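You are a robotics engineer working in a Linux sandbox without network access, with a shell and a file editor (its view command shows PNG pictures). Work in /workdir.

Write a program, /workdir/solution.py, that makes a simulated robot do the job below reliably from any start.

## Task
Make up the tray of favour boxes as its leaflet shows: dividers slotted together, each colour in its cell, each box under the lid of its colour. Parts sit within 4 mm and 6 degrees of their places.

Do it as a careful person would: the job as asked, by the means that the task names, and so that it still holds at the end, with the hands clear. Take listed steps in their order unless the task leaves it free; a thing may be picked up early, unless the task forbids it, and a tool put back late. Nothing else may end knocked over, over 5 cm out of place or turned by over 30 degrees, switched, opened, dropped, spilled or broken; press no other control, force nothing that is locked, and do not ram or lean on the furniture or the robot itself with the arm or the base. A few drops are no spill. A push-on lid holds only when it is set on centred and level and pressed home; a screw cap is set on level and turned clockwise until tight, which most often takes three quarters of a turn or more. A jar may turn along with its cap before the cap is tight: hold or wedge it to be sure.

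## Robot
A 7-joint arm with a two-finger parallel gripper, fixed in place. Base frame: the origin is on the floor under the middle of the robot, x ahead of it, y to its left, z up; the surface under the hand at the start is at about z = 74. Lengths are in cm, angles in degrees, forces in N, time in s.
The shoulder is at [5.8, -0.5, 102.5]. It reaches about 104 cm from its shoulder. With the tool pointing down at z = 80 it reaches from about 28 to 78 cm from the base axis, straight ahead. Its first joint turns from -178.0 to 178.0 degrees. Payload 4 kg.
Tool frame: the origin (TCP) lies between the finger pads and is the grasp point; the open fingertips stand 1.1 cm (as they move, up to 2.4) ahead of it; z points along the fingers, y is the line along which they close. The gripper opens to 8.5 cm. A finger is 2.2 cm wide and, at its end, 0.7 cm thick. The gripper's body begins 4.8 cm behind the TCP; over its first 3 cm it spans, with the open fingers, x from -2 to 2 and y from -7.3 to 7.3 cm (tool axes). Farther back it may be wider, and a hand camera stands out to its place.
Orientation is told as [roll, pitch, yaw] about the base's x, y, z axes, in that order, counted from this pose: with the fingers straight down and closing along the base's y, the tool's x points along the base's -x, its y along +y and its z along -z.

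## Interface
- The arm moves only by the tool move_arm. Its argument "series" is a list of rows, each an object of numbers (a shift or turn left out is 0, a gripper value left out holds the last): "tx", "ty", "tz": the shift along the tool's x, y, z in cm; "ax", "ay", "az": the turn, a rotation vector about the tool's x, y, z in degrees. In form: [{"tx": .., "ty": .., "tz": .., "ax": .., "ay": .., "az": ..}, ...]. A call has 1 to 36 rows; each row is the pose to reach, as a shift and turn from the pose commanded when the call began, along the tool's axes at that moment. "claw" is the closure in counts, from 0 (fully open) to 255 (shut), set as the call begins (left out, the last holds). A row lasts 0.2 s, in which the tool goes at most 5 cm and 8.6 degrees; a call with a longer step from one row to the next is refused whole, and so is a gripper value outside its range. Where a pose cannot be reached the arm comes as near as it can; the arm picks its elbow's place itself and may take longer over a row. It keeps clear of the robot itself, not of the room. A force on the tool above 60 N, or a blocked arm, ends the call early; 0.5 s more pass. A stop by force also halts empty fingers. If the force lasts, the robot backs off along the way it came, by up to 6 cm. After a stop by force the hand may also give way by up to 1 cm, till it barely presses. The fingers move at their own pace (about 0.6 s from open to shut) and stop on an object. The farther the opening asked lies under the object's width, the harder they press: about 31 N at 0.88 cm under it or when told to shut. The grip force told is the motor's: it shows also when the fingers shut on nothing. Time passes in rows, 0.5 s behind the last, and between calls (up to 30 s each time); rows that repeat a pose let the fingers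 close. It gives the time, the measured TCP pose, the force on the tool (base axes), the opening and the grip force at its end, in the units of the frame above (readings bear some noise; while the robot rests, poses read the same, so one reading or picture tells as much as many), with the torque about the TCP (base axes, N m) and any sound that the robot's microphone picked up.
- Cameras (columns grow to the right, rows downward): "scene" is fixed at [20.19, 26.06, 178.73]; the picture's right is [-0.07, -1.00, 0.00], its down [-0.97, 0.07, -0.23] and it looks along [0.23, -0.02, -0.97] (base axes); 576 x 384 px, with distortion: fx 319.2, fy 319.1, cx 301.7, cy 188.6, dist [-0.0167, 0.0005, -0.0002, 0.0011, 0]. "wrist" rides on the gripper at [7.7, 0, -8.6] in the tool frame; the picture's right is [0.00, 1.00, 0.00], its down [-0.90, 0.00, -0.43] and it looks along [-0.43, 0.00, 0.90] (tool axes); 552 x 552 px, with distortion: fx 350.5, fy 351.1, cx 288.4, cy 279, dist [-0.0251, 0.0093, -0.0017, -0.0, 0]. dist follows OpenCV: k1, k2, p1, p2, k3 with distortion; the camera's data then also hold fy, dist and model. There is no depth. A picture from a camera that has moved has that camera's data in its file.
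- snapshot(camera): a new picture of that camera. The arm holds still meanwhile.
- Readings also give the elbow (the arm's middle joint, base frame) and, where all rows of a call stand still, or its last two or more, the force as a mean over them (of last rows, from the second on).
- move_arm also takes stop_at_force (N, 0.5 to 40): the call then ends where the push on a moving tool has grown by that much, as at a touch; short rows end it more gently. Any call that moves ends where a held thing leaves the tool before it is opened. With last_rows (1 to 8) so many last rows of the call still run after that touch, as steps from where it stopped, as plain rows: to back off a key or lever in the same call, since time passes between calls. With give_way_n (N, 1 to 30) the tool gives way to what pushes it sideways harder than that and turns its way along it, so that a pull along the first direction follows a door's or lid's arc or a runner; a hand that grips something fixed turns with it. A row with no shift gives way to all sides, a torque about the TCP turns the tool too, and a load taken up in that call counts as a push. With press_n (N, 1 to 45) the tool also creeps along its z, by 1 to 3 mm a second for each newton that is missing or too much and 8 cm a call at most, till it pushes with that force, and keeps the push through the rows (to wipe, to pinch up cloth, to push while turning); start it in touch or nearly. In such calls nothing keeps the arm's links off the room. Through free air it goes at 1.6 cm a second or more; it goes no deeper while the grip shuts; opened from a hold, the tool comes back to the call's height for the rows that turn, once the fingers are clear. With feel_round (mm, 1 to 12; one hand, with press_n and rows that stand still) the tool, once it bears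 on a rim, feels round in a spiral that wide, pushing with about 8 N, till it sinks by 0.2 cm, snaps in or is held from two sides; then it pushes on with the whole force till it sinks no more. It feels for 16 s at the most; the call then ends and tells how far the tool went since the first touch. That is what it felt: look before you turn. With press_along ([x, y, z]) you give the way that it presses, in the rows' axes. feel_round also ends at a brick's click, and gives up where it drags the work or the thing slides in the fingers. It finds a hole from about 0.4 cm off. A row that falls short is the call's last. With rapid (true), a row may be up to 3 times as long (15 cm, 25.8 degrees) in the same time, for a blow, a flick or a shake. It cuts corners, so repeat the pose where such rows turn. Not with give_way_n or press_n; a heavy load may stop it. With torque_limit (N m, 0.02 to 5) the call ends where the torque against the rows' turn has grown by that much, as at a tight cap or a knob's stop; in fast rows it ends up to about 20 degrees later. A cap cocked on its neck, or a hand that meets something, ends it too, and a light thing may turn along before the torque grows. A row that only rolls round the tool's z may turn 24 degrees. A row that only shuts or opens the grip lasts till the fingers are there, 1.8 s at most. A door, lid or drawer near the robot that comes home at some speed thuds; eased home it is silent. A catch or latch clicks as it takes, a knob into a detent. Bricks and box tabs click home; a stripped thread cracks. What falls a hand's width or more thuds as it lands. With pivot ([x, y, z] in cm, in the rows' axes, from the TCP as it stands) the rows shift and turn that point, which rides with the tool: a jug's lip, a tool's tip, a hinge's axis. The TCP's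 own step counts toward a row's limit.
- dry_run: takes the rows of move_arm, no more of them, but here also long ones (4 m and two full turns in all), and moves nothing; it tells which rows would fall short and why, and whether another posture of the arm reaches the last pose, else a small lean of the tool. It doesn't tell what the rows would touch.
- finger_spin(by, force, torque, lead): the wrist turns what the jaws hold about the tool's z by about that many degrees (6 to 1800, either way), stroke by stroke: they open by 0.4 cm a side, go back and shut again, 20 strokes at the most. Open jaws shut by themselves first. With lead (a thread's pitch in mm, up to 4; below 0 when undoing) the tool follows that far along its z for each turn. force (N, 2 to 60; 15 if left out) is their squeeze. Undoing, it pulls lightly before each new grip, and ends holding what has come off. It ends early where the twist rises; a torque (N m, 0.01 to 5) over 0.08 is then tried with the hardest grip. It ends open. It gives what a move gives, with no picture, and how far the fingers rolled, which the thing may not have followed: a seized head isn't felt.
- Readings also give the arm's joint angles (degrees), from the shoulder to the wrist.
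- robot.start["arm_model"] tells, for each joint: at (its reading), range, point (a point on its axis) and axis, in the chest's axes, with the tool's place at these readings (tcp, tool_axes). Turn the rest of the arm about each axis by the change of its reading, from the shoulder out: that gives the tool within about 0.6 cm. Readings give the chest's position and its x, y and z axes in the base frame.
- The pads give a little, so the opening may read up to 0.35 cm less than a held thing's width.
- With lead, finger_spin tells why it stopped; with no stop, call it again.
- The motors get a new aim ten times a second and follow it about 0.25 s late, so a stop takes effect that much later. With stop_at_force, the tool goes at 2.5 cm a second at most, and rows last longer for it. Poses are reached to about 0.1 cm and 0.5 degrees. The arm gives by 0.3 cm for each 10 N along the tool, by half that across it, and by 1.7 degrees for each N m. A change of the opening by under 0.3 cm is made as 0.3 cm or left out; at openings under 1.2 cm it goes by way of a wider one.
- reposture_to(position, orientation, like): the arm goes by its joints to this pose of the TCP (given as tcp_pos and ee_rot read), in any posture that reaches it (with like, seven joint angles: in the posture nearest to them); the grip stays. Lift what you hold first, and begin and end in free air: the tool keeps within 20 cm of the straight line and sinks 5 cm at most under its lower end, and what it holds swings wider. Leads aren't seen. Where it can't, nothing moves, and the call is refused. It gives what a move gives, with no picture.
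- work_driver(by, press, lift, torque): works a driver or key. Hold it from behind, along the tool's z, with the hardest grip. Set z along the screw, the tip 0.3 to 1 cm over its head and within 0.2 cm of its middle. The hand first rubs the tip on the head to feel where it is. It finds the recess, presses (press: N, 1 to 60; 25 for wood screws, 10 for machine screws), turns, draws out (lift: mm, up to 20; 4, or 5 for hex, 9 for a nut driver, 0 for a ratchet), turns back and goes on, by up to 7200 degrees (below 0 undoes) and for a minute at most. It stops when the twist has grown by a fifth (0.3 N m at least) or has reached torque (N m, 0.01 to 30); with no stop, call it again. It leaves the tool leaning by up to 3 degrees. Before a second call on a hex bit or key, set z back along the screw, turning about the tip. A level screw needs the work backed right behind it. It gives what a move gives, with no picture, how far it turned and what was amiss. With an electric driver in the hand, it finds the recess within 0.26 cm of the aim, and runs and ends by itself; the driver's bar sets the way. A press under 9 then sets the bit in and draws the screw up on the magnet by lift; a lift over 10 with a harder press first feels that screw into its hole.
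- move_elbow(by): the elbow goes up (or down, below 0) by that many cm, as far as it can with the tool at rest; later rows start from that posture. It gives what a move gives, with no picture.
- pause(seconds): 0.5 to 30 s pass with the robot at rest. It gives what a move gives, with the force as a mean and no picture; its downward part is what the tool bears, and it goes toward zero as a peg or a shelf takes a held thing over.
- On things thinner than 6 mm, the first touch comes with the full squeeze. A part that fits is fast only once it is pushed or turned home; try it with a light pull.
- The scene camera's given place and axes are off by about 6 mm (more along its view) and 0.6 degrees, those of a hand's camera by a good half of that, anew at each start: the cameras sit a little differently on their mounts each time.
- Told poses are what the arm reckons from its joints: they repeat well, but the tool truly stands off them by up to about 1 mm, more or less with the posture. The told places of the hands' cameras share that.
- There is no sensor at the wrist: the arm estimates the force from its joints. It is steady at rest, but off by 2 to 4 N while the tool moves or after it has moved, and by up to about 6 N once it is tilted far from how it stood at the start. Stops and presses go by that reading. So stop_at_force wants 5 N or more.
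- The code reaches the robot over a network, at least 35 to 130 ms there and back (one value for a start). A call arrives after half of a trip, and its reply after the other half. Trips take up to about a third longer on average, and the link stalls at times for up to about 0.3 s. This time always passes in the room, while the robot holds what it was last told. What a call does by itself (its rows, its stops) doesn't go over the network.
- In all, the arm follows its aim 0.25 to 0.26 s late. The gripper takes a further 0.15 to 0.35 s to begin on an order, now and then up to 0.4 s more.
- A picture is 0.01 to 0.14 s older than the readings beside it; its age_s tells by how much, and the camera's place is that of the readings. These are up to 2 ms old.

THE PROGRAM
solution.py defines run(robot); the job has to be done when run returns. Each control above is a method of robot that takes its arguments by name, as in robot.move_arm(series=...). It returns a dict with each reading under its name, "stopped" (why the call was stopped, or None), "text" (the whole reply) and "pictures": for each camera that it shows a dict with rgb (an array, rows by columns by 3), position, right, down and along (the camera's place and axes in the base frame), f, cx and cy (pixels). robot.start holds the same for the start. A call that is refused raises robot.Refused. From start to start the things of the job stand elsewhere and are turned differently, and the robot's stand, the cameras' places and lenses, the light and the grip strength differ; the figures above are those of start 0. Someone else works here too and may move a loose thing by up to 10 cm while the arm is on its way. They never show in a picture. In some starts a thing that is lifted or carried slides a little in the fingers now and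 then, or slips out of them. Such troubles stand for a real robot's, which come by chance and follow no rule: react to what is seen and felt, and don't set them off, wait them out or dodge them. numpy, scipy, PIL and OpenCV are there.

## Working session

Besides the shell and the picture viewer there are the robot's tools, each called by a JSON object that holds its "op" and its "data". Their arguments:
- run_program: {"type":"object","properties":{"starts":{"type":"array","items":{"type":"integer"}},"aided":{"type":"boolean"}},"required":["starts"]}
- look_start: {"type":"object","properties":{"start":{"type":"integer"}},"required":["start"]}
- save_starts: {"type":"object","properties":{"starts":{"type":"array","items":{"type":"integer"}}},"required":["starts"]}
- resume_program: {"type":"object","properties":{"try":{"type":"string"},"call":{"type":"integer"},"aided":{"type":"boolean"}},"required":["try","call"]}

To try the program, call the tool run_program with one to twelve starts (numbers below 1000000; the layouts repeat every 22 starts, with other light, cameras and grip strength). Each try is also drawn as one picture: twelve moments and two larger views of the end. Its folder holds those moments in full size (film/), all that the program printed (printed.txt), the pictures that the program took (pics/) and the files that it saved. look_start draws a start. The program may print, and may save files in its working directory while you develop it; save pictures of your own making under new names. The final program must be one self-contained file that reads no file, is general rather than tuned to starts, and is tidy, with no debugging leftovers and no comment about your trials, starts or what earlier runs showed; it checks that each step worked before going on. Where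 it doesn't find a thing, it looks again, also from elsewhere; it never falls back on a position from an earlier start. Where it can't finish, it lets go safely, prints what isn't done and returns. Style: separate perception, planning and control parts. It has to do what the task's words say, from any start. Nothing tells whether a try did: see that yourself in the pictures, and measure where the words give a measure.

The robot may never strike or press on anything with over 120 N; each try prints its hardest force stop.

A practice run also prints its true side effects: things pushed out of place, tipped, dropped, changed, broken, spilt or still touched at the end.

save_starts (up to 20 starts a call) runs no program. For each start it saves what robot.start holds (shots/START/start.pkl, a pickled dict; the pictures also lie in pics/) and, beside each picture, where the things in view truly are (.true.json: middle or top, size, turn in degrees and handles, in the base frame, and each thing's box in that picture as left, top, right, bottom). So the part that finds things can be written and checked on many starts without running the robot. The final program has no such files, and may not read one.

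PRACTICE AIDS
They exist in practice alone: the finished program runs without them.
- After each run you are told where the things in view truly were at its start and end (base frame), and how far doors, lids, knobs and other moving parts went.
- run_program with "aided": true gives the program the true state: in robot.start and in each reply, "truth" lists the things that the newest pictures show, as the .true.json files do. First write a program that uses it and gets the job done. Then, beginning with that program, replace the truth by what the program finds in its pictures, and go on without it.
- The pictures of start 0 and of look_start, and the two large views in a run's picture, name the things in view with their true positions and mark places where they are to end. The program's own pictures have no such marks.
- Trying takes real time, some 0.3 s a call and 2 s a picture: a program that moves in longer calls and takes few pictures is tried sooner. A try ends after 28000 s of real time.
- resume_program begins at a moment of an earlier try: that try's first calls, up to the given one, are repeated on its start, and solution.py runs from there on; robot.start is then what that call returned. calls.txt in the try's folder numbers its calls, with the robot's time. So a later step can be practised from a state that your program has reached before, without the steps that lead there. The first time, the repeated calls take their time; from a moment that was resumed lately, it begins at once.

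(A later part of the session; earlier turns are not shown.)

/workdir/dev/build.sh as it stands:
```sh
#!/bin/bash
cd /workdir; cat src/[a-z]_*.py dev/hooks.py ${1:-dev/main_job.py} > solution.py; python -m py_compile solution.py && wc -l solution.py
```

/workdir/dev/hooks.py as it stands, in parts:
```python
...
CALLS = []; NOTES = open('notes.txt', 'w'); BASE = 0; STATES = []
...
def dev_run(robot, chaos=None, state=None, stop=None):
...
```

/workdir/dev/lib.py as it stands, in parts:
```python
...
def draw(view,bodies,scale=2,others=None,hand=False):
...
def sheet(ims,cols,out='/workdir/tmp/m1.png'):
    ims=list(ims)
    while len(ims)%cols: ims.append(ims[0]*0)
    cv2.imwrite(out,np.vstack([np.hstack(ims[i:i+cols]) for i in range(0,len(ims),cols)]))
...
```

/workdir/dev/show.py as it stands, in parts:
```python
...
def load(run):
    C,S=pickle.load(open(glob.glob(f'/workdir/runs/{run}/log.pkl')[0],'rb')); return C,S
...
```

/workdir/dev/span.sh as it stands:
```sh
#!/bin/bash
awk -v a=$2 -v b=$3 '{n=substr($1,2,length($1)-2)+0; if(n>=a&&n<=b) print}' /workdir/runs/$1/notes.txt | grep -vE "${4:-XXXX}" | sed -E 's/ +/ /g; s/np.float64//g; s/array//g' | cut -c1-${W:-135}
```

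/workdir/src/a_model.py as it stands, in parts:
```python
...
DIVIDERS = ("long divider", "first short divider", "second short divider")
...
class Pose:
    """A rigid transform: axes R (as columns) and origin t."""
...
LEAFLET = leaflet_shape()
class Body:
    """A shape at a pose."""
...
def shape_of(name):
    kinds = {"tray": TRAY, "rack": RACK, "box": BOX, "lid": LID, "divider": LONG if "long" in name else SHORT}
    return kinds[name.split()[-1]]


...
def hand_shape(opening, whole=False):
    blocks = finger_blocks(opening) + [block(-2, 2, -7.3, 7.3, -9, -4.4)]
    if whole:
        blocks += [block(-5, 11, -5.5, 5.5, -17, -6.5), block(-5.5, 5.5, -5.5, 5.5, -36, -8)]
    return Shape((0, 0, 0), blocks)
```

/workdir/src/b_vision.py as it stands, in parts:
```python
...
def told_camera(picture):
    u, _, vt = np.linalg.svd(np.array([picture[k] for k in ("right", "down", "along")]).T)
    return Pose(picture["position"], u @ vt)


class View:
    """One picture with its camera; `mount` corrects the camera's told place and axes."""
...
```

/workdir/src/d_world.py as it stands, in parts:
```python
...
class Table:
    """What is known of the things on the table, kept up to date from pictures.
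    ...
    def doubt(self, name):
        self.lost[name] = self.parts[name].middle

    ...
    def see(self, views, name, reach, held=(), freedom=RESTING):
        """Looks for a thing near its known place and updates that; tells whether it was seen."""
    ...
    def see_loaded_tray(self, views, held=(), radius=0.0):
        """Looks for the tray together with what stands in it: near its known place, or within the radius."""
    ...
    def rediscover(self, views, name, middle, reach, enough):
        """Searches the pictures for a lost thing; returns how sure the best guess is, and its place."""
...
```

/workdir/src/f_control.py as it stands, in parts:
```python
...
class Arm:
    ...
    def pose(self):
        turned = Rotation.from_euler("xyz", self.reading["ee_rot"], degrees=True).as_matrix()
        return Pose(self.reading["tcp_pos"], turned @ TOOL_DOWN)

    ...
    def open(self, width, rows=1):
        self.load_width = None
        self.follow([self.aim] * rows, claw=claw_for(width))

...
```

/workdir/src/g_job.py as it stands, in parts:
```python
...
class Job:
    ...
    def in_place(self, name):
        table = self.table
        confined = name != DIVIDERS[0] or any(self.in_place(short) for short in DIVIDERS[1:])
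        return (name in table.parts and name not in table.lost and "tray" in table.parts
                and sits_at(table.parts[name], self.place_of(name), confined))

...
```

View /workdir/tmp/m1.png

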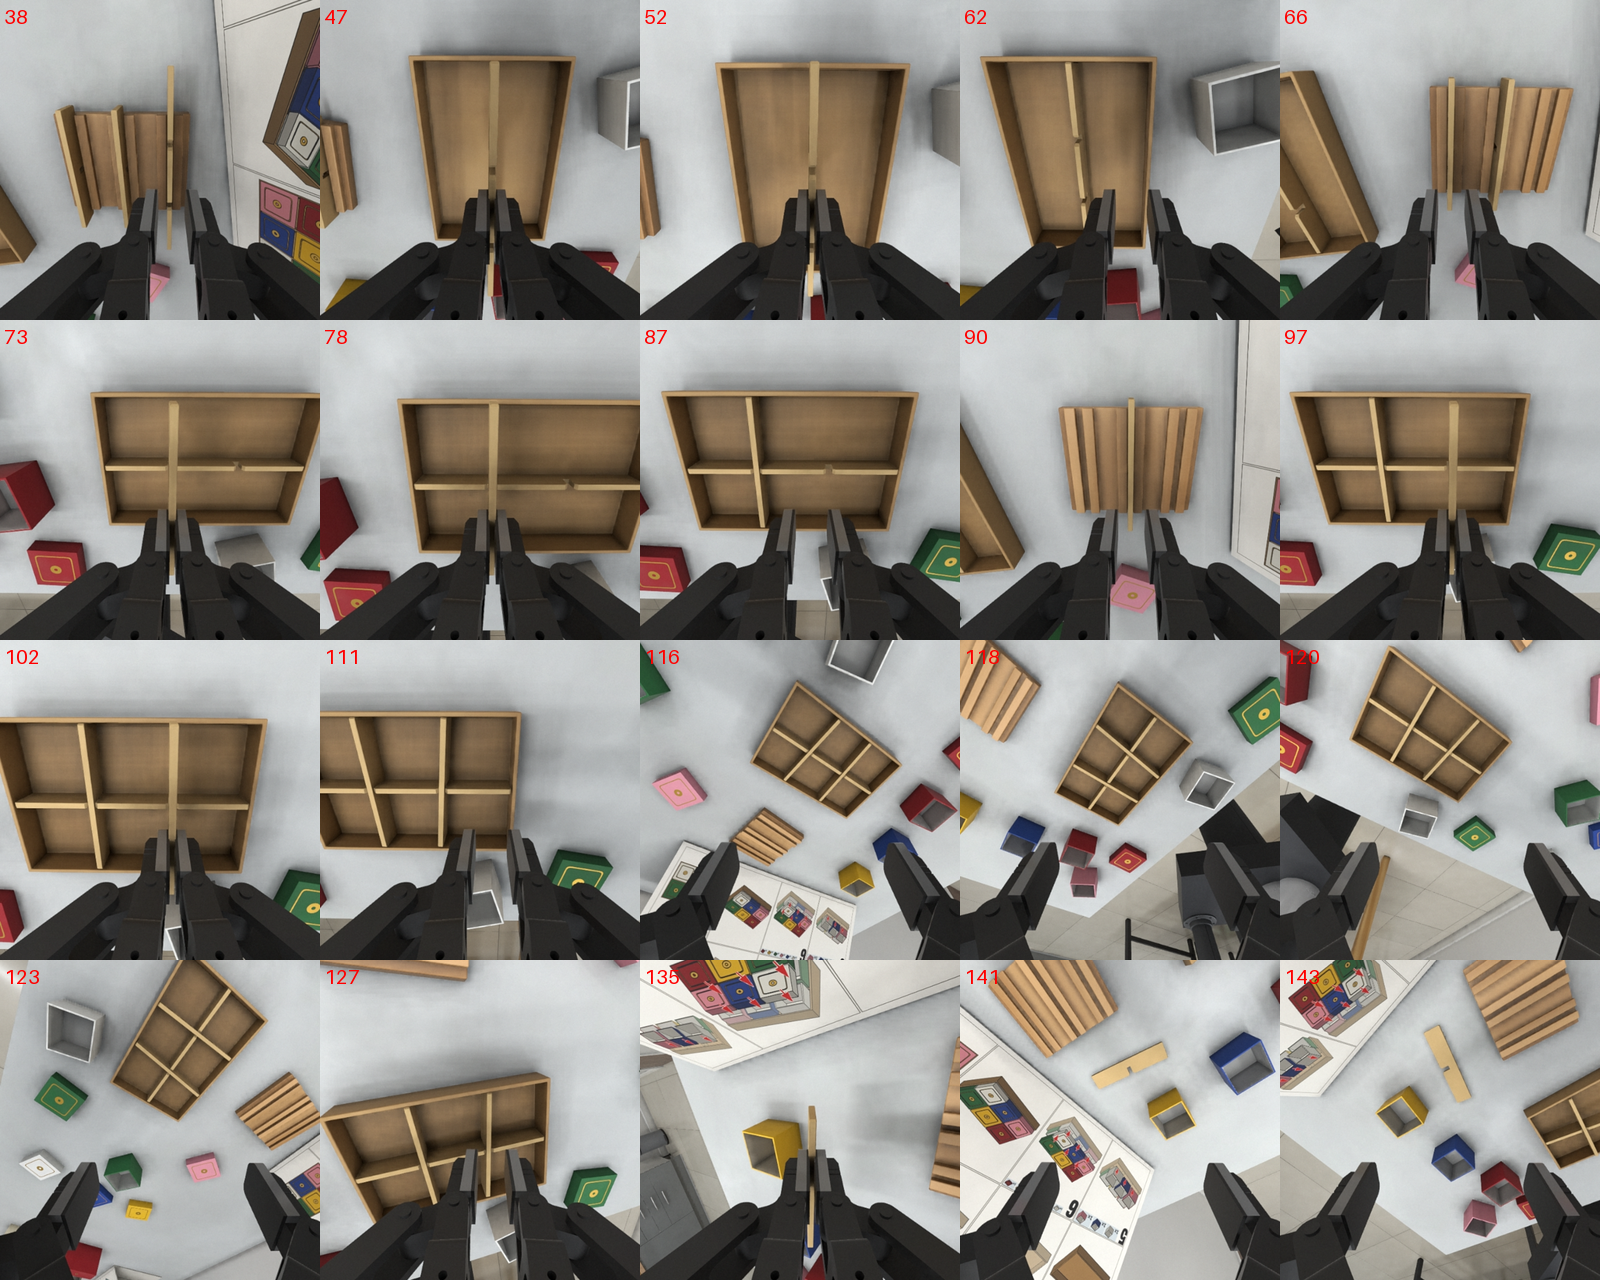

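```bash
cd /workdir && cat > dev/main_tmp.py <<'EOF'
def run(robot):
    dev_run(robot, None, None, lambda job: len(CALLS) > 122 or job.in_place('second short divider'))
EOF
dev/build.sh dev/main_tmp.py; cat src/d_world.py; sed -n '/^def sits_at/,/^def /p' src/e_plan.py
```

```text
2362 solution.py


# ======================================================================================
# Perception: calibrating the hand's camera, and the map of the table
# ======================================================================================

UNCALIBRATED = (3.0, 3.0, 1.0, 1.0, 1.0, 20.0)
UNSETTLED = (1.0, 1.0, 0.5, 3.0, 3.0, 5.0)    # how free the pose of a part is that has just been let go


def footprint(view):
    """Where the middle of the picture falls on the table."""
    ray = view.camera.R[:, 2]
    return view.camera.t + ray * (TABLE_Z - view.camera.t[2]) / ray[2]


def sweep(view, shapes, freedom=RESTING):
    """Sightings of the given shapes anywhere on the table in this picture."""
    return find_standing(view, shapes, footprint(view), 0.85 * (view.camera.t[2] - TABLE_Z), freedom)


def adjust(tracks, mount):
    """The mount error that makes all pictures agree on where the bodies stand.

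    `tracks` lists, for each body, its sightings. Returns the mount, the bodies and the scatter (px).
    """
    firsts = [sightings[0].body for sightings in tracks]
    marks = []
    for number, sightings in enumerate(tracks):
        for sighting in sightings:
            view, body, period = sighting.view, sighting.body, symmetry(sighting.body.shape)
            trace = Trace(view, body, (), 3)
            offset, found = trace.nearest_edges(1.0)
            twist = Pose(R=turn("z", period * round((body.pose.yaw - firsts[number].pose.yaw) / period)))
            marks.append((number, view, twist.apply(body.shape.points[trace.index]), trace.normals,
                          trace.pixels + offset[:, None] * trace.normals, trace.weights * found))
    weight = np.concatenate([mark[5] for mark in marks])

    def poses(x):
        return [Pose.flat(a, b, TABLE_Z, yaw) for a, b, yaw in x[6:].reshape(-1, 3)]

    def residuals(x):
        for view in {mark[1] for mark in marks}:
            view.set_mount(x[:6])
        placed = poses(x)
        return np.concatenate([((view.project(placed[number].apply(points)) - pixels) * normals).sum(1)
                               for number, view, points, normals, pixels, _ in marks])

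    x = np.r_[mount, np.ravel([(*body.pose.t[:2], body.pose.yaw) for body in firsts])]
    base = residuals(x)
    jacobian = np.array([(residuals(x + 1e-3 * axis) - base) * 1e3 for axis in np.eye(len(x))]).T
    for scale in (30, 10, 4, 2, 1, 0.6, 0.4, 0.4):
        error = residuals(x)
        robust = weight / (1 + (error / scale) ** 2)
        x = x - np.linalg.solve(jacobian.T @ (jacobian * robust[:, None]) + 0.1 * np.eye(len(x)),
                                jacobian.T @ (robust * error))
    scatter = float(np.median(np.abs(residuals(x)[weight > 0.5])))
    return x[:6], [Body(body.shape, pose) for body, pose in zip(firsts, poses(x))], scatter


def calibrate(views, sightings):
    """(mount, scatter) from rough sightings of the same things in pictures taken from several sides."""
    tracks = []
    for sighting in sorted(sightings, key=lambda s: -s.merit):
        same = [t for t in tracks if (t[0].body.shape, t[0].colour) == (sighting.body.shape, sighting.colour)]
        if not same:
            tracks.append([sighting])
        elif np.linalg.norm(same[0][0].body.middle - sighting.body.middle) < 2.5:
            same[0].append(sighting)
    mount, scatter = np.zeros(6), np.inf
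    for reach in (0.4, 0.15, 0.1, None):
        tracks = [t for t in tracks if len(t) > 1]
        if len(tracks) < 3:
            return mount, np.inf
        mount, bodies, scatter = adjust(tracks, mount)
        for view in views:
            view.set_mount(mount)
        if reach:
            tracks = [follow_through(views, body, reach, [b for b in bodies if b is not body]) for body in bodies]
    return mount, scatter


def follow_through(views, body, reach, others):
    """The good sightings of a body in those pictures that show it."""
    others = neighbours(body, others)
    sightings = [Sighting(view, track(view, body, reach, others, (1, 1, 0.05, 0.1, 0.1, 3), 1.5), others)
                 for view in views if view.shows(body.points()[::5]).mean() > 0.6]
    return [sighting for sighting in sightings if sighting.support > 0.6 and sighting.in_view > 0.5]


def neighbours(body, bodies, distance=8.0):
    """Those of the bodies that stand near enough to hide a part of this one."""
    return [other for other in bodies if other is not body
            and np.linalg.norm(other.middle - body.middle) < distance + (other.shape.size[0] + body.shape.size[0]) / 2]


def part_name(sighting):
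    shape = sighting.body.shape
    if shape in (BOX, LID):
        return f"{sighting.colour} {'box' if shape is BOX else 'lid'}"
    return "tray" if shape is TRAY else "rack"


def corroboration(sighting, views, others):
    """How well all the pictures that show this place bear a sighting out."""
    merits = []
    for view in views:
        if view is sighting.view:
            merits.append(sighting.merit)
        elif view.shows(sighting.body.points()[::5], None, others).mean() > 0.8:
            again = Sighting(view, track(view, sighting.body, 0.25, others, turn_reach=2), others)
            merits.append(max(again.merit, 0) if again.colour == sighting.colour else 0.3 * again.support)
    return (sum(merits) + 0.2) / (len(merits) + 0.5)


def levelled(body, height):
    """The body as it truly lies if it is about level on a surface of that height; otherwise unchanged."""
    axis = np.abs(body.pose.R[2]).argmax()
    upward = body.pose.R[:, axis] * np.sign(body.pose.R[2, axis])
    R = Rotation.from_rotvec(np.cross(upward, UP)).as_matrix() @ body.pose.R
    level = Body(body.shape, lying(body.shape, R).shifted(np.r_[body.middle[:2], height]))
    close = angle_between(upward, UP) < 6 and abs(level.middle[2] - body.middle[2]) < 0.31
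    return level if close else body


class Table:
    """What is known of the things on the table, kept up to date from pictures.

    `parts` holds each thing as it was last seen; `lost` tells where to look for those in doubt.
    """

    def __init__(self):
        self.mount = np.zeros(6)
        self.parts = {}
        self.lost = {}
        self.false_alarms = collections.Counter()
        self.leaflet = None
        self.ground = []

    def bodies(self, *but):
        return [body for name, body in self.parts.items() if name not in but]

    def in_tray(self):
        """The names of the tray and of all that lies in it or on it."""
        tray = self.parts["tray"]
        return [name for name, body in self.parts.items()
                if (np.abs(tray.pose.local(body.middle)[:2]) < TRAY.size[:2] / 2).all()]

    def enter(self, name, body):
        """Records where a thing is; what stands in the tray goes along with it."""
        old = self.parts.get(name)
        if name == "tray":
            back = old.pose.R[:, 1] if old else body.middle - SHOULDER
            yaw = body.pose.yaw + 180 * (body.pose.R[:2, 1] @ back[:2] < 0)
            body = Body(TRAY, Pose.flat(*body.pose.t[:2], TABLE_Z, yaw))
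            for other in self.in_tray() if old else ():
                self.parts[other] = self.parts[other].carried(body.pose @ old.pose.inverse())
        self.parts[name] = body
        self.lost.pop(name, None)

    def doubt(self, name):
        self.lost[name] = self.parts[name].middle

    def take_in(self, views, wanted):
        """Enters the wanted things that the pictures show standing on the table; returns their names."""
        screens = [self.leaflet] if self.leaflet else []
        shapes = [shape for shape in (TRAY, RACK, BOX, LID) if shape in map(shape_of, wanted)]
        sightings = []
        for sighting in sorted((s for view in views for s in sweep(view, shapes)), key=lambda s: -s.merit):
            name = part_name(sighting)
            repeated = any(name == part_name(s) and np.linalg.norm(s.body.middle - sighting.body.middle) < 0.5
                           for s in sightings)
            if not repeated and sighting.view.shows(sighting.body.middle[None], None, screens)[0]:
                sightings.append(sighting)
        rated = sorted(((corroboration(s, views, screens), s) for s in sightings), key=lambda pair: -pair[0])
        found = {}
        for credit, sighting in rated:
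            name = part_name(sighting)
            if name not in found and credit > 0.42 and not any(overlap(sighting.body, b) for b in found.values()):
                found[name] = sighting.body
        names = [name for name in found if name in wanted]
        for name in names:
            self.enter(name, found[name])
        return names

    def take_in_dividers(self, views):
        """Enters the dividers, if one of the pictures shows all three standing in the rack."""
        rack = self.parts["rack"]
        for view in sorted(views, key=lambda v: -unit(rack.middle - v.camera.t) @ v.camera.R[:, 2]):
            if view.shows(rack.points()).mean() > 0.7:
                bodies = sorted((sighting.body for sighting in find_racked(view, rack)),
                                key=lambda body: (body.shape is SHORT, np.linalg.norm(body.middle - SHOULDER)))
                if [body.shape for body in bodies] == [LONG, SHORT, SHORT]:
                    self.parts.update(zip(DIVIDERS, bodies))
                    return

    def see(self, views, name, reach, held=(), freedom=RESTING):
        """Looks for a thing near its known place and updates that; tells whether it was seen."""
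        body = self.parts[name]
        others = neighbours(body, self.bodies(name)) + list(held)
        sightings = [Sighting(view, track(view, body, reach, others, freedom), others) for view in views]
        for sighting in sightings: note(name, sighting, body)
        well_lit = body.pose.tilt < 1 and (body.shape is LID or body.pose.t[2] < TABLE_Z + 0.1)
        lenience = min(self.false_alarms[name], 3)
        good = [s for s in sightings if s.support > 0.7 - 0.07 * lenience
                and s.in_view > (0.1 if name == "tray" else 0.25 - 0.05 * lenience)
                and (s.colour in (None, paint_of(name)) or lenience or not well_lit)]
        if good:
            body = max(good, key=lambda s: s.support + 0.3 * s.in_view).body
            self.enter(name, refine([s.view for s in good], body, freedom, others) if len(good) > 1 else body)
        return bool(good)

    def see_loaded_tray(self, views, held=(), radius=0.0):
        """Looks for the tray together with what stands in it: near its known place, or within the radius."""
        tray, names = self.parts["tray"], self.in_tray()
        load = [self.parts[name].carried(tray.pose.inverse()) for name in names if name != "tray"]
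        shape = joined([Body(TRAY, Pose())] + [b for b in load if max(b.pose.tilt, abs(wrap(b.pose.yaw, 90))) < 6])
        others = neighbours(tray, self.bodies(*names)) + list(held)
        guesses = [(view, tray.pose) for view in views]
        for view, height in itertools.product(views, (TRAY_HEIGHT, TRAY_WALL + BOX_HEIGHT) if radius else ()):
            guesses += [(view, Pose.flat(x, y, TABLE_Z, tray.pose.yaw + wrap(yaw - tray.pose.yaw, 180))) for x, y, yaw
                        in rectangles(view, TRAY_LENGTH, TRAY_WIDTH, TABLE_Z + height, tray.middle, radius, 2)]
        rated = []
        for view, pose in guesses:
            body = refine(views, search(view, Body(shape, pose), {0: 0.8, 1: 0.8, 5: 3}, others), RESTING, others)
            found, in_view = np.array([support(each, body, others) for each in views]).T
            rated.append((found @ in_view / (in_view.sum() + 0.05) + 0.05 * (pose is tray.pose), body.pose))
        credit, pose = max(rated, key=lambda pair: pair[0], default=(0.0, None))
        note('loaded tray', credit, pose.t - tray.pose.t, pose.yaw - tray.pose.yaw, len(names), sorted(round(float(c), 2) for c, _ in rated) if radius else '')
        if credit > 0.5:
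            self.enter("tray", Body(TRAY, pose))
        return credit > 0.5

    def in_sight(self, views, name):
        """Whether at least two of the pictures should show most of a thing."""
        body = self.parts[name]
        others = neighbours(body, self.bodies(name)) if name != "tray" else ()
        return sum(support(view, body, others)[1] > 0.7 for view in views) >= 2

    def review(self, views, names):
        """Brings those of the things up to date that the pictures should show."""
        names = [name for name in names if name in self.parts and self.in_sight(views, name)]
        if "tray" in names:
            self.see_loaded_tray(views, radius=20)
        moved = [name for name in names if name != "tray" and not self.see(views, name, 0.8)]
        if moved:
            self.take_in(views, moved)

    def rediscover(self, views, name, middle, reach, enough):
        """Searches the pictures for a lost thing; returns how sure the best guess is, and its place."""
        before = self.parts.get(name)
        if name in ("tray", "rack"):
            if not (name == "tray" and before and self.see_loaded_tray(views, radius=20)):
                self.take_in(views, [name])
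            credit, body = float(name not in self.lost), self.parts.get(name)
        else:
            credit, body = find_fallen(views, shape_of(name), paint_of(name), middle, reach, self.bodies(name))
            note('fallen', name, credit, body.middle, body.pose.tilt)
        unmoved = (before and np.linalg.norm(body.middle - before.middle) < 0.3
                   and abs(body.pose.tilt - before.pose.tilt) < 6)
        borne_out = body and np.linalg.norm(body.middle - middle) < 0.4
        if credit > enough - (0.25 if unmoved else 0.08 if borne_out else 0.0):
            self.false_alarms[name] = self.false_alarms[name] + 1 if unmoved else 0
            self.enter(name, levelled(body, TABLE_Z))
        return credit, body.middle if body else middle


def see_in_hand(view, body):
    """A sighting of a held body: it may have slid along the pads, or turned between them."""
    frame = Pose(view.hand.pose.apply([0, 0, 1.7]), view.hand.pose.R)
    thin = body.shape in (LONG, SHORT)
    freedom = (0.04, 0.1, 0.02, 0.1, 0.2, 0.4) if thin else (0.5, 0.1, 0.5, 0.4, 5.0, 0.4)
    ranges = {1: 0.15} if thin else {0: 0.25, 1: 0.15}
    sighting = Sighting(view, refine([view], search(view, body, ranges, (), frame), freedom, (), frame))
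    if sighting.support < 0.8 and not thin:
        slid = search(view, body, {0: 1.2, 2: 0.9, 4: 14}, (), frame)
        slid = search(view, slid, {0: 0.1, 1: 0.15, 2: 0.1}, (), frame)
        sighting = max(sighting, Sighting(view, refine([view], slid, freedom, (), frame)), key=lambda s: s.support)
    return sighting
def sits_at(body, place, confined):
    """Whether a part is at its place; one that other parts confine can be nowhere else once it is down."""
    offset = place.local(body.pose.t)
    twist = abs(wrap(body.pose.yaw - place.yaw, symmetry(body.shape)))
    most_offset, most_twist = (1.2, 10.0) if confined else (0.3, 2.5)
    return (np.linalg.norm(offset[:2]) < most_offset and twist < most_twist
            and abs(offset[2]) < 0.3 and body.pose.tilt < 5.5)


class Entry:
    """A way into a place: one corner dips in and meets the wall, then the part comes level and goes down."""

    def __init__(self, held, spin, corner, fall):
        self.spin, self.corner, self.fall = spin, np.array([*corner, 0.0]), fall
        self.depth, dip, lift, clear, meet = ENTRIES[held.shape]
        lever = self.corner * held.shape.size / 2
        dipped = Rotation.from_rotvec(np.cross(UP, lever) * dip / (lever @ lever)).as_matrix()
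        level = max(-0.5, fall - self.depth)
        stations = [(clear, dip + 0.35, dipped), (clear, lift, dipped), (meet, lift, dipped),
                    (meet, level, np.eye(3)), (0, max(level - 0.1, fall - self.depth), np.eye(3))]
        self.stations = [Pose(shift * self.corner + (self.depth + z) * UP, R).turned("z", spin)
                         for shift, z, R in stations]

    def tool_path(self, held, place):
        return [held.tool_for(place @ station) for station in self.stations]

    def seated(self, place):
        return place.turned("z", self.spin)


def outlook(tool, shape, room):
```

{"op": "run_program", "data": {"starts": [321], "aided": true}}

```text
start 321: the program ran to its end; ended at 183 s after 89 calls; force stops 0; side effects: none; picture: runs/034_start321/film.png
truly, at the start (base frame, cm): brown favour tray middle [44.5, 29.7, 75.2], turned -45.0 degrees; long slotted divider middle [60.5, 45.3, 76.1], turned -55.0 degrees; short slotted divider middle [54.3, 41.0, 76.1], turned -55.0 degrees; short slotted divider middle [57.4, 43.1, 76.1], turned -55.0 degrees; red favour box middle [30.6, 39.7, 76.0], turned 52.0 degrees; red favour box lid middle [25.2, 31.8, 74.8], turned 42.0 degrees; yellow favour box middle [42.0, 56.3, 76.0], turned -141.0 degrees; yellow favour box lid middle [78.6, 14.9, 74.8], turned 64.0 degrees; green favour box middle [64.2, 16.2, 76.0], turned 9.0 degrees; green favour box lid middle [48.4, 11.4, 74.8], turned -56.0 degrees; pink favour box middle [20.6, 41.6, 76.0], turned 167.0 degrees; pink favour box lid middle [66.9, 30.6, 74.8], turned 10.0 degrees; blue favour box middle [34.9, 48.2, 76.0], turned 46.0 degrees; blue favour box lid middle [71.6, 7.3, 74.8], turned 15.0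 degrees; white favour box middle [40.2, 18.1, 76.0], turned -120.0 degrees; white favour box lid middle [61.0, 1.0, 74.8], turned -74.0 degrees
truly, at the end (base frame, cm): brown favour tray middle [44.5, 29.8, 75.2], turned -45.0 degrees; long slotted divider middle [44.6, 29.8, 75.4], turned 135.0 degrees; short slotted divider middle [42.6, 31.7, 75.4], turned -135.0 degrees; short slotted divider middle [46.5, 27.8, 75.4], turned -135.0 degrees; red favour box middle [30.6, 39.7, 76.0], turned 52.0 degrees; red favour box lid middle [25.2, 31.8, 74.8], turned 42.0 degrees; yellow favour box middle [42.0, 56.3, 76.0], turned -141.0 degrees; yellow favour box lid middle [78.6, 14.9, 74.8], turned 64.0 degrees; green favour box middle [64.2, 16.2, 76.0], turned 9.0 degrees; green favour box lid middle [48.4, 11.4, 74.8], turned -56.0 degrees; pink favour box middle [20.6, 41.6, 76.0], turned 167.0 degrees; pink favour box lid middle [66.9, 30.6, 74.8], turned 10.0 degrees; blue favour box middle [34.9, 48.2, 76.0], turned 46.0 degrees; blue favour box lid middle [71.6, 7.3, 74.8], turned 15.0 degrees; white favour box middle [40.2, 18.1, 76.0], turned -120.0 degrees; white favour box lid middle [61.0, 1.0, 74.8], turned -74.0 degrees
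FAILED Unfinished('dev stop') {}
```

```bash
cd /workdir && dev/span.sh 034_start321 28 90 'settle|feel|gripped' ; cat dev/lib.py; sed -n 100,135p runs/033_start321/calls.txt | tr '\n' ';'
```

```text
[29] long divider sup 0.99 view 1.00 brown mis 0.5 at [60.42 45.47 75. ] yaw 125.4 d [ 0.05 -0.12 -0. ] r [0. 0. 0.06]
[36] in hand sup 0.85 view 0.43 brown mis 0.5 at [44.53 29.89 80.04] yaw -45.2 d [ 0.01 0.02 -0.01] r [ 0.03 0.03 -0.06]
[36] tray sup 0.99 view 0.62 brown mis 0.3 at [44.51 29.86 74. ] yaw -44.9 d [0.01 0.02 0. ] r [-0. -0. 0.05]
[39] in hand sup 0.97 view 0.43 brown mis 0.5 at [44.66 29.65 77.22] yaw -45.2 d [ 0.01 0.01 -0.01] r [ 0.04 0.03 -0.05]
[41] placed long divider [-1. 0. 0.] 0.0 [0.09 0. 0.17] [-2.2, -1.2, 1.8]
[47] loaded tray 0.77 [-0.05 0.01 -0. ] -0.11 2 
[47] long divider sup 0.98 view 0.67 brown mis 0.5 at [44.51 29.91 74.25] yaw -45.0 d [ 0.04 0.04 -0. ] r [-0. 0. 0.09]
[47] ===== first short divider (0, ([-54.54, -0. , -0. ]), 1.7)
[50] first short divider sup 1.00 view 1.00 brown mis 0.6 at [54.22 41.08 75. ] yaw 125.5 d [-0.05 -0.01 -0. ] r [ 0. -0. -0.01]
[56] in hand sup 0.97 view 0.54 brown mis 0.5 at [42.57 31.84 79.97] yaw 45.2 d [-0. -0. -0.] r [-0.04 -0. 0.16]
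[56] tray sup 0.99 view 0.83 brown mis 0.2 at [44.44 29.85 73.99] yaw -45.0 d [-0.03 -0.01 -0.01] r [ 0. -0. 0.04]
[56] long divider sup 0.99 view 1.00 brown mis 0.5 at [44.5 29.86 74.25] yaw -45.0 d [ 0.02 -0.04 -0. ] r [ 0. 0. -0.06]
[59] in hand sup 0.93 view 0.54 brown mis 0.5 at [42.76 31.98 77.26] yaw 44.7 d [ 0. -0. -0.] r [-0.03 -0.03 0.17]
[61] placed first short divider [-1. 0. 0.] 0.0 [0.08 0.03 0.05] [-0.2, -1.0, -0.6]
[67] loaded tray 0.97 [ 0.01 0.03 -0. ] -0.1 3 
[67] first short divider sup 1.00 view 0.87 brown mis 0.5 at [42.56 31.8 74.25] yaw 44.9 d [-0.02 -0.03 -0. ] r [ 0. -0. 0.]
[67] ===== second short divider (0, ([-54.5, 0. , -0. ]), 1.7)
[69] second short divider sup 1.00 view 1.00 brown mis 0.6 at [57.35 43.27 75. ] yaw 125.3 d [ 0.03 -0.08 -0. ] r [ 0. 0. -0.15]
[75] in hand sup 0.95 view 0.54 brown mis 0.5 at [46.39 27.94 80.01] yaw 45.0 d [-0.02 -0.01 -0. ] r [-0.05 0. 0.1 ]
[75] tray sup 0.97 view 0.91 brown mis 0.3 at [44.43 29.95 74. ] yaw -45.1 d [-0.01 0.06 0. ] r [ 0. -0. 0.05]
[75] long divider sup 0.99 view 1.00 brown mis 0.5 at [44.48 29.94 74.25] yaw -45.0 d [-0.01 -0.01 0. ] r [0. 0. 0.07]
[80] in hand sup 0.95 view 0.54 brown mis 0.6 at [46.61 28.25 77.26] yaw 45.1 d [-0.01 -0.01 -0. ] r [-0.02 -0.05 0.14]
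[82] placed second short divider [-1. 0. 0.] 0.0 [ 0.01 -0.04 0.09] [-1.4, -0.5, 0.8]
[88] loaded tray 0.91 [ 0.05 -0.03 0.01] -0.03 4 
[88] second short divider sup 1.00 view 0.81 brown mis 0.5 at [46.49 27.97 74.25] yaw 44.8 d [ 0.03 -0.01 -0. ] r [-0. -0. -0.06]
[88] Traceback (most recent call last):
import pickle, json, glob, sys, os, numpy as np, cv2
np.set_printoptions(precision=3,suppress=True,linewidth=170)
for f in sorted(glob.glob('/workdir/src/*.py')): exec(compile(open(f).read(),f,'exec'))
def read_pose(r): return Pose(r['tcp_pos'],Rotation.from_euler('xyz',r['ee_rot'],degrees=True).as_matrix()@TOOL_DOWN)
def mkview(r,pic,mount=np.zeros(6)): return View(pic,Body(hand_shape(r['grip_width']),read_pose(r)),mount)
def draw(view,bodies,scale=2,others=None,hand=False):
    im=cv2.resize(np.clip(view.rgb,0,255).astype(np.uint8)[...,::-1],None,fx=scale,fy=scale,interpolation=cv2.INTER_CUBIC)
    for b in bodies:
        t=Trace(view,b,[o for o in (bodies if others is None else others) if o is not b],3)
        if not len(t.index): continue
        off,f=t.nearest_edges(1.0)
        for p,ok in zip(t.pixels,f&(abs(off)<.9)):
            cv2.circle(im,tuple(int(v) for v in np.round(((p+.5)*scale-.5)*16)),14,(0,255,0) if ok else (255,0,255),-1,cv2.LINE_AA,4)
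    if hand:
        u,v=np.meshgrid(np.arange(0,552,2.),np.arange(0,552,2.)); d=np.c_[(np.c_[u.ravel(),v.ravel()]-view.centre)/view.focal,np.ones(u.size)]
        m=view.hand.hides(view.camera.apply(d*30),view.camera.t,0.1).reshape(u.shape).astype(np.uint8)
        m=cv2.resize(m,im.shape[1::-1],interpolation=cv2.INTER_NEAREST)
        cv2.drawContours(im,cv2.findContours(m,cv2.RETR_LIST,cv2.CHAIN_APPROX_NONE)[0],-1,(0,255,255),1)
    return im
def sheet(ims,cols,out='/workdir/tmp/m1.png'):
    ims=list(ims)
    while len(ims)%cols: ims.append(ims[0]*0)
    cv2.imwrite(out,np.vstack([np.hstack(ims[i:i+cols]) for i in range(0,len(ims),cols)]))
def true_body(t): return Body(tshape(t["name"]),Pose.flat(t['centre'][0],t['centre'][1],t['foot_top_z'][0],t['yaw']))
def tshape(n): return TRAY if 'tray' in n else LID if 'lid' in n else BOX if 'box' in n else LONG if 'long' in n else SHORT if 'short' in n else RACK
def note(*a): pass
100 201.7 s move_arm;101 201.8 s snapshot;102 221.9 s move_arm;103 223.7 s move_arm;104 223.8 s snapshot;105 224.6 s move_arm;106 225.6 s move_arm;107 227.4 s move_arm;108 228.8 s move_arm;109 239.3 s move_arm;110 242.2 s move_arm;111 242.2 s snapshot;112 243.7 s move_arm;113 245.9 s move_arm;114 250.5 s move_arm;115 252.9 s move_arm;116 253.0 s snapshot;117 257.0 s move_arm;118 257.1 s snapshot;119 261.4 s move_arm;120 261.4 s snapshot;121 265.7 s move_arm;122 265.8 s snapshot;123 279.9 s move_arm;124 281.9 s move_arm;125 282.0 s snapshot;126 282.9 s move_arm;127 283.9 s move_arm;128 287.3 s move_arm;129 288.3 s move_arm;130 289.7 s move_arm;131 291.9 s move_arm;132 293.1 s move_arm;133 294.5 s move_arm;134 299.1 s move_arm;135 299.9 s move_arm;
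```

```bash
cd /workdir && cat src/c_fallen.py; sed -n '/^class Sighting/,/^def find_standing/p' src/c_detect.py src/b_vision.py | head -120
```

```text
# ======================================================================================
# Perception: a fallen part, lying any way round and on anything
# ======================================================================================

FREE = (1.0, 1.0, 1.0, 10.0, 10.0, 10.0)
CUBE_TURNS = Rotation.create_group("O").as_matrix()
DIRECTION_BINS = 8


class Template:
    """A thinned-out shape about its middle, with a table of what shows from each direction."""

    def __init__(self, shape, rng):
        body = Body(shape, Pose((0, 0, -shape.size[2] / 2)))
        edges = np.flatnonzero(shape.weights >= SIDE_EDGE)
        edges = edges[np.linspace(0, len(edges) - 1, 80).astype(int)]
        probes = [(point, name == "lining") for name in ("paint", "lining") for point in shape.probes.get(name, ())]
        probes = [probes[k] for k in rng.permutation(len(probes))[:36]]
        self.points = np.float32(body.pose.apply([*shape.points[edges], *(point for point, _ in probes)]))
        self.tangents = np.float32(shape.tangents[edges])
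        self.lining = np.array([lining for _, lining in probes], int)
        self.directions = np.float32(unit(rng.normal(size=(300, 3))))
        self.visible = np.array([~body.hides(self.points, 30 * d, -0.004) for d in self.directions])
        self.corners = np.array(list(itertools.product(*zip(-shape.size / 2, shape.size / 2))))
        self.levers = np.sqrt((shape.size ** 2).sum() - shape.size ** 2) / 2


class Evidence:
    """What one picture holds of a lost part: edges that no known body explains, and the part's colours."""

    def __init__(self, view, known, paint, middle):
        self.view = view
        self.free = self.beside_hand()
        smooth = cv2.GaussianBlur(view.rgb, (0, 0), 0.7)
        gx, gy = (cv2.Sobel(smooth, cv2.CV_32F, dx, 1 - dx, scale=1 / 8) for dx in (1, 0))
        xx, yy, xy = ((a * b).sum(2) for a, b in ((gx, gx), (gy, gy), (gx, gy)))
        angle, strength = np.arctan2(2 * xy, xx - yy) / 2, 30 * np.sqrt(xx + yy)
        least = 30 * max(2.5, 1.5 * view.grain)
        edges = cv2.Canny(np.int16(strength * np.cos(angle)), np.int16(strength * np.sin(angle)),
                          least, 1.6 * least, L2gradient=True) > 0
        edges &= self.free & ~self.explained(known)
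        along = np.degrees(angle) + 90
        self.distance = np.array([
            cv2.distanceTransform(np.uint8(~edges | (np.abs(wrap(along - k * 180 / DIRECTION_BINS, 180)) > 18)),
                                  cv2.DIST_L2, 3) for k in range(DIRECTION_BINS)])
        tints = tint(smooth, table_colour(view, middle, 8))
        tints[..., 2] = np.clip(tints[..., 2], PAINTS[paint][2] - 0.4, PAINTS[paint][2])
        misfits = (paint_misfit(tints, paint, 0.5, 0.2), np.linalg.norm(tints[..., :2], axis=2) / 0.1)
        self.colours = np.float32([1 / (1 + (misfit / 2.5) ** 4) for misfit in misfits])

    def beside_hand(self):
        view = self.view
        taken = np.zeros(view.rgb.shape[:2], np.uint8)
        for corners in view.hand.corners().reshape(-1, 8, 3):
            cv2.fillConvexPoly(taken, cv2.convexHull(np.int32(view.project(corners))), 1)
        taken[[0, -1]] = taken[:, [0, -1]] = 1
        return cv2.dilate(taken, np.ones((7, 7))) == 0

    def explained(self, known):
        view = self.view
        drawn = np.zeros(view.rgb.shape[:2], np.uint8)
        for body in known:
            points = body.pose.apply(body.shape.wire)
            if view.framed(view.project(points), 0).any():
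                column, row = np.int32(view.project(points[view.shows(points, body, neighbours(body, known))]) + 0.5).T
                drawn[row, column] = 1
        return cv2.dilate(drawn, np.ones((3, 3))) > 0

    def pixels(self, local):
        """The rows and columns of points that are given in the camera's axes, and their directions."""
        view = self.view
        ray = local[..., :2] / local[..., 2:]
        bent = ray * (1 + np.float32(view.distortion[0]) * np.minimum((ray * ray).sum(-1, keepdims=True), 2))
        pixels = np.clip(bent * np.float32(view.focal) + np.float32(view.centre + 0.5), 0, np.float32(view.size - 1))
        return pixels[..., 1].astype(np.int32), pixels[..., 0].astype(np.int32), ray

    def hint(self, points):
        """How likely each point lies on an edge of the part."""
        row, column, _ = self.pixels(self.view.camera.local(points))
        near_colour = cv2.dilate(self.colours[0], np.ones((5, 5)))
        likely = near_colour[row, column] / (1 + (self.distance.min(0)[row, column] / 3) ** 2)
        return np.where(self.free[row, column], likely, 0.3)

    def rate(self, template, R, t, spread):
        """For many poses at once: [edges found, edges in view, colours right, colours in view]."""
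        camera, count = self.view.camera, len(template.tangents)
        R, t = np.float32(camera.R.T @ R), np.float32(camera.local(t))
        seen = template.visible[(-np.einsum("nji,nj->ni", R, t) @ template.directions.T).argmax(1)]
        row, column, ray = self.pixels(template.points @ R.transpose(0, 2, 1) + t[:, None])
        seen &= self.free[row, column]
        tangent = template.tangents @ R.transpose(0, 2, 1)
        tangent = tangent[..., :2] - ray[:, :count] * tangent[..., 2:]
        way = np.rint(np.arctan2(tangent[..., 1], tangent[..., 0]) * (DIRECTION_BINS / np.pi)).astype(np.int32)
        found = 1 / (1 + (self.distance[way % DIRECTION_BINS, row[:, :count], column[:, :count]] / spread) ** 2)
        right = self.colours[template.lining, row[:, count:], column[:, count:]]
        return np.array([(found * seen[:, :count]).sum(1), seen[:, :count].sum(1),
                         (right * seen[:, count:]).sum(1), seen[:, count:].sum(1)])


def rate_poses(evidence, template, R, t, spread):
    """How well each pose of the part's middle fits all the pictures."""
    parts = [sum(e.rate(template, R[k:k + 3000], t[k:k + 3000], spread) for e in evidence)
             for k in range(0, len(t), 3000)]
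    found, edges, right, colours = np.concatenate(parts, 1)
    lowest = t[:, 2] + (R[:, 2] @ template.corners.T).min(1) - TABLE_Z
    plausible = 1 / (1 + (np.minimum(lowest, 0) / 0.4) ** 2 + (np.maximum(lowest - 4.6, 0) / 0.4) ** 2)
    return found / (edges + 12 * len(evidence)) * (0.2 + right / (colours + 1)) * plausible


def guess_poses(evidence, template, middle, reach, rng, count=50000):
    """Random poses that put an edge of the part on a likely point; half of them lie level."""
    points = np.r_[middle[:2], TABLE_Z] + rng.uniform((-reach, -reach, 0), (reach, reach, 7), (300000, 3))
    hints = np.prod([0.05 + e.hint(points) for e in evidence], 0)
    anchors = points[rng.choice(len(points), count, p=hints ** 2 / (hints ** 2).sum())]
    R = Rotation.from_quat(rng.normal(size=(count, 4))).as_matrix()
    level = count // 2
    R[:level] = turn("z", rng.uniform(0, 360, (level, 1))) @ CUBE_TURNS[rng.integers(24, size=level)]
    marks = template.points[rng.integers(len(template.tangents), size=count)]
    return R, anchors - np.einsum("nij,nj->ni", R, marks)


def climb(evidence, template, R, t, rng, stages=((8, 400), (5, 250), (3, 120), (2, 50), (1.5, 20))):
    """Improves the best poses by random steps; each stage is (spread in px, poses kept)."""
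    for spread, kept in stages:
        merit = rate_poses(evidence, template, R, t, spread)
        best = np.argsort(-merit)[:kept]
        R, t, merit = R[best], t[best], merit[best]
        for _ in range(6):
            steps = rng.normal(size=(10 * len(t), 6)) * 0.1 * spread * rng.uniform(0.2, 1, (10 * len(t), 1))
            parents = np.repeat(R, 10, 0)
            stretch = np.maximum(template.corners.max(0) / 2.5, 1)
            new_t = np.repeat(t, 10, 0) + np.einsum("nij,nj->ni", parents, steps[:, :3] * stretch)
            new_R = parents @ Rotation.from_rotvec(steps[:, 3:] / template.levers).as_matrix()
            new_merit = rate_poses(evidence, template, new_R, new_t, spread)
            pick = new_merit.reshape(-1, 10).argmax(1) + 10 * np.arange(len(t))
            better = new_merit[pick] > merit
            R[better], t[better], merit[better] = new_R[pick[better]], new_t[pick[better]], new_merit[pick[better]]
    best = np.argsort(-merit)
    return R[best], t[best]


def credit_of(body, evidence, known):
    """How well all the pictures together bear out a body of the lost part's colours (1 is perfect)."""
    same_place = max(0.35, 0.2 * body.shape.size[1])
    if any(other.shape is body.shape and np.linalg.norm(other.middle - body.middle) < same_place for other in known):
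        return 0.0
    hits = total = right = colours = 0.0
    for e in evidence:
        trace = Trace(e.view, body, known, 3)
        if len(trace.index):
            column, row = np.int32(trace.pixels + 0.5).T
            own = 0.6 + 0.4 * (e.distance[:, row, column].min(0) < 1.5)
            hits += (trace.weights ** 2 * own) @ trace.hits(1.0)
            total += (trace.weights ** 2).sum()
        for layer, probe in enumerate(("paint", "lining")):
            points = body.pose.apply(body.shape.probes.get(probe, np.zeros((0, 3))))
            column, row = np.int32(e.view.project(points[e.view.shows(points, body, known)]) + 0.5).T
            right, colours = right + e.colours[layer, row, column].sum(), colours + len(row)
    gap = min([body.corners()[:, 2].min() - TABLE_Z] + [other.distance(body.points()) for other in known])
    sunk, afloat = max(-gap - 0.15, 0), np.clip(gap - 0.4, 0, 0.4)
    return hits / (total + 0.25 * len(body.shape.points)) * (right + 1) / (colours + 2) - 0.5 * sunk - 0.3 * afloat


def slot_contrast(views, body, known):
    """How much the places of a divider's slots differ from the faces beside them (below 0: plain card)."""
    slots, height = ((-CELL_PITCH / 2, CELL_PITCH / 2), 1.75) if body.shape is LONG else ((0.0,), 0.45)
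    total = 0.0
    for view, x, y in itertools.product(views, slots, (-DIVIDER_THICKNESS / 2, DIVIDER_THICKNESS / 2)):
        points = body.pose.apply([(x + dx, y, height) for dx in (-0.9, -0.15, 0, 0.15, 0.9)])
        if view.shows(points[[0, -1]], body, known).all():
            colours = view.sample(view.project(points)[None])[0]
            total += np.linalg.norm(colours[1:-1] - colours[[0, -1]].mean(0), axis=1).max() - 15
    return total


def find_fallen(views, shape, paint, middle, reach, known):
    """(credit, body): the likeliest pose of a lost part within reach of a place."""
    rng = np.random.default_rng(0)
    template = Template(shape, rng)
    evidence = [Evidence(view, known, paint, middle) for view in views]
    R, t = climb(evidence, template, *guess_poses(evidence, template, middle, reach, rng), rng)
    alike = [Q for Q in CUBE_TURNS if np.abs(np.abs(Q) @ shape.size - shape.size).max() < 1]
    faces = {tuple(np.rint(Q[:, 2])): Q for Q in alike}.values()
    starts = [(R[k], t[k]) for k in range(len(t)) if (np.linalg.norm(t[:k] - t[k], axis=1) > 0.7).all()][:3]
    rated = []
    for (R, t), Q in itertools.product(starts, faces):
        R, t = climb(evidence, template, np.array([R @ Q] * 5), np.array([t] * 5), rng, ((4, 5), (2, 5), (1.2, 5)))
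        body = Body(shape, Pose(t[0], R[0]) @ Pose((0, 0, -shape.size[2] / 2)))
        near = neighbours(body, known)
        body = refine(views, body, FREE, near)
        rated.append((credit_of(body, evidence, near), body))
    note('fallen', *[f'{c:.2f}' for c, _ in rated])
    credit, body = max(rated, key=lambda pair: pair[0])
    if shape in (LONG, SHORT):
        flipped = Body(shape, body.pose @ Pose((0, 0, DIVIDER_HEIGHT), turn("x", 180)))
        note('slots', *[round(slot_contrast(views, b, neighbours(b, known))) for b in (body, flipped)])
        body = max((body, flipped), key=lambda b: slot_contrast(views, b, neighbours(b, known)) - 0.1 * b.pose.tilt)
    return credit, body
class Sighting:
    """A body found in a picture, with its paint and how well the picture bears it out."""

    def __init__(self, view, body, others=()):
        self.view, self.body = view, body
        self.support, self.in_view = support(view, body, others)
        self.colour, self.misfit = appearance(view, body, others)
        self.merit = self.support - 0.06 * self.misfit - 0.2 * (1 - self.in_view)

    @property
    def sound(self):
        return self.support > 0.5 and self.misfit < 2.2 and self.in_view > 0.4


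def track(view, body, reach, others=(), freedom=RESTING, turn_reach=4.0):
    """The body fitted anew within `reach` of where it was."""
    return refine([view], search(view, body, {0: reach, 1: reach, 5: turn_reach}, others), freedom, others)


def overlap(a, b):
    """Whether two bodies would stand in each other's place."""
    gap = np.linalg.norm(a.middle[:2] - b.middle[:2])
    return gap < 0.42 * (min(a.shape.size[:2]) + min(b.shape.size[:2]))


def find_standing(view, shapes, middle, radius, freedom=RESTING):
```

```bash
cd /workdir && cat > tmp/r1.py <<'EOF'
exec(open('/workdir/dev/lib.py').read())
from PIL import Image
def note(*a):
    if len(a) == 3 and isinstance(a[1], Sighting):
        s, b = a[1], a[2]
        a = (a[0], f'sup {s.support:.2f} view {s.in_view:.2f} {s.colour} mis {s.misfit:.1f} at', s.body.pose.t, f'yaw {s.body.pose.yaw:.1f} d', s.body.pose.t - b.pose.t)
    print('  ',*a)
C,S=pickle.load(open('runs/034_start321/log.pkl','rb'))
st=S[-1]; tic=Pose(*st['tic'])
def V(k,opening,run='033_start321'):
    p=json.load(open(f'runs/{run}/pics/{k:03d}_wrist.json')); p['rgb']=np.array(Image.open(f'runs/{run}/pics/{k:03d}_wrist.png'))[...,:3]
    return View(p,Body(hand_shape(opening),told_camera(p)@tic),st['mount'])
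def table():
    t=Table(); t.mount=st['mount']; t.parts={n:Body(shape_of(n),Pose(*p)) for n,p in st['parts'].items()}; t.leaflet=Body(LEAFLET,Pose(*st['leaflet'])); t.ground=st['ground']
    return t
steps={n:Pose(*p) for n,p in st['steps'].items()}
if __name__=='__main__':
    t=table()
    ims=[]
    for k,op in ((87,2.0),(111,2.0)):
        v=V(k,op); print(k)
        t.see_loaded_tray([v])
        for n in ('tray',)+DIVIDERS: t.see([v],n,0.3)
        ims.append(draw(v,[t.parts[n] for n in ('tray',)+DIVIDERS],1.4))
    sheet(ims,2)
    t=table()
    vs=[V(k,8.5) for k in (116,118,120,123)]
    t.see_loaded_tray(vs,radius=20)
    for n in ('tray',)+DIVIDERS: t.see(vs,n,0.3)
    n=DIVIDERS[2]; t.doubt(n)
    print(t.rediscover(vs,n,t.lost[n],13,0.6)); b=t.parts[n]; print(b.pose.t,b.pose.tilt,b.pose.yaw)
EOF
python tmp/r1.py
```

```text
87
   loaded tray 0.8558962381043567 [-0.04  -0.059  0.021] 0.026281255796192227 4 
   tray sup 0.97 view 0.86 brown mis 0.3 at [44.443 29.86  74.018] yaw -45.1 d [0.005 0.003 0.018]
   long divider sup 0.99 view 1.00 brown mis 0.5 at [44.479 29.84  74.256] yaw -45.1 d [-0.015 -0.014  0.004]
   first short divider sup 0.99 view 0.96 brown mis 0.5 at [42.547 31.773 74.25 ] yaw 44.9 d [-0.007  0.002  0.   ]
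   second short divider sup 0.05 view 0.72 brown mis 0.3 at [46.69  27.633 74.25 ] yaw 47.8 d [ 0.238 -0.286 -0.   ]
111
   loaded tray 0.7567370264436272 [ 0.222 -0.102 -0.011] 0.11557612865114208 4 
   tray sup 0.98 view 0.55 brown mis 0.3 at [44.748 29.669 73.997] yaw -45.0 d [ 0.084 -0.09  -0.003]
   long divider sup 0.99 view 0.86 brown mis 0.5 at [44.707 29.756 74.255] yaw -44.9 d [-0.077  0.108 -0.001]
   first short divider sup 0.99 view 0.96 brown mis 0.9 at [42.76  31.654 74.25 ] yaw 45.0 d [-0.09   0.075 -0.   ]
   second short divider sup 0.54 view 0.85 brown mis 0.4 at [46.772 27.674 74.25 ] yaw 41.3 d [ 0.012 -0.055  0.   ]
   loaded tray 0.8576451645945679 [ 0.243 -0.202  0.003] 0.19587253945370975 4 [0.37, 0.45, 0.46, 0.5, 0.5, 0.5, 0.52, 0.55, 0.61, 0.69, 0.8, 0.81, 0.81, 0.81, 0.81, 0.81, 0.85, 0.86, 0.86, 0.86]
   tray sup 0.96 view 1.00 brown mis 0.3 at [44.751 29.71  73.998] yaw -44.9 d [ 0.03  -0.006 -0.002]
   tray sup 0.94 view 1.00 brown mis 0.4 at [44.728 29.685 73.986] yaw -44.9 d [ 0.007 -0.03  -0.014]
   tray sup 0.99 view 1.00 brown mis 0.3 at [44.715 29.691 73.986] yaw -44.9 d [-0.007 -0.024 -0.014]
   tray sup 1.00 view 0.93 brown mis 0.3 at [44.718 29.7   73.998] yaw -45.0 d [-0.004 -0.015 -0.002]
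   long divider sup 0.99 view 1.00 brown mis 0.4 at [44.75  29.794 74.251] yaw -44.9 d [-0.03   0.103 -0.001]
   long divider sup 0.98 view 0.97 brown mis 0.4 at [44.714 29.776 74.252] yaw -44.8 d [-0.066  0.085  0.   ]
   long divider sup 0.96 view 1.00 brown mis 0.4 at [44.743 29.718 74.251] yaw -44.8 d [-0.037  0.028 -0.001]
   long divider sup 0.98 view 1.00 brown mis 0.4 at [44.755 29.734 74.251] yaw -44.9 d [-0.025  0.044 -0.001]
   first short divider sup 0.92 view 0.98 brown mis 0.4 at [42.748 31.648 74.25 ] yaw 45.1 d [-0.089  0.045 -0.   ]
   first short divider sup 0.94 view 0.96 brown mis 0.4 at [42.788 31.678 74.25 ] yaw 45.1 d [-0.048  0.075 -0.   ]
   first short divider sup 1.00 view 0.94 brown mis 0.6 at [42.803 31.685 74.25 ] yaw 45.0 d [-0.033  0.082  0.   ]
   first short divider sup 0.92 view 0.98 brown mis 0.4 at [42.749 31.621 74.25 ] yaw 45.1 d [-0.087  0.018  0.   ]
   second short divider sup 0.59 view 0.98 brown mis 0.4 at [46.723 27.66  74.251] yaw 41.6 d [-0.021 -0.1    0.001]
   second short divider sup 0.60 view 0.93 brown mis 0.5 at [46.7   27.635 74.25 ] yaw 41.6 d [-0.044 -0.125  0.   ]
   second short divider sup 0.51 view 0.93 brown mis 0.4 at [46.541 27.978 74.25 ] yaw 41.4 d [-0.203  0.218  0.   ]
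   second short divider sup 0.53 view 0.91 brown mis 0.4 at [46.548 27.977 74.25 ] yaw 41.5 d [-0.196  0.217 -0.   ]
   fallen 0.75 0.75
   slots 276 128
   fallen second short divider 0.7495548903666268 [46.855 27.66  75.408] 165.77577206305685
(np.float64(0.7495548903666268), array([46.855, 27.66 , 75.408]))
[46.683 27.868 76.474] 165.77577206305685 38.66501407160096
```

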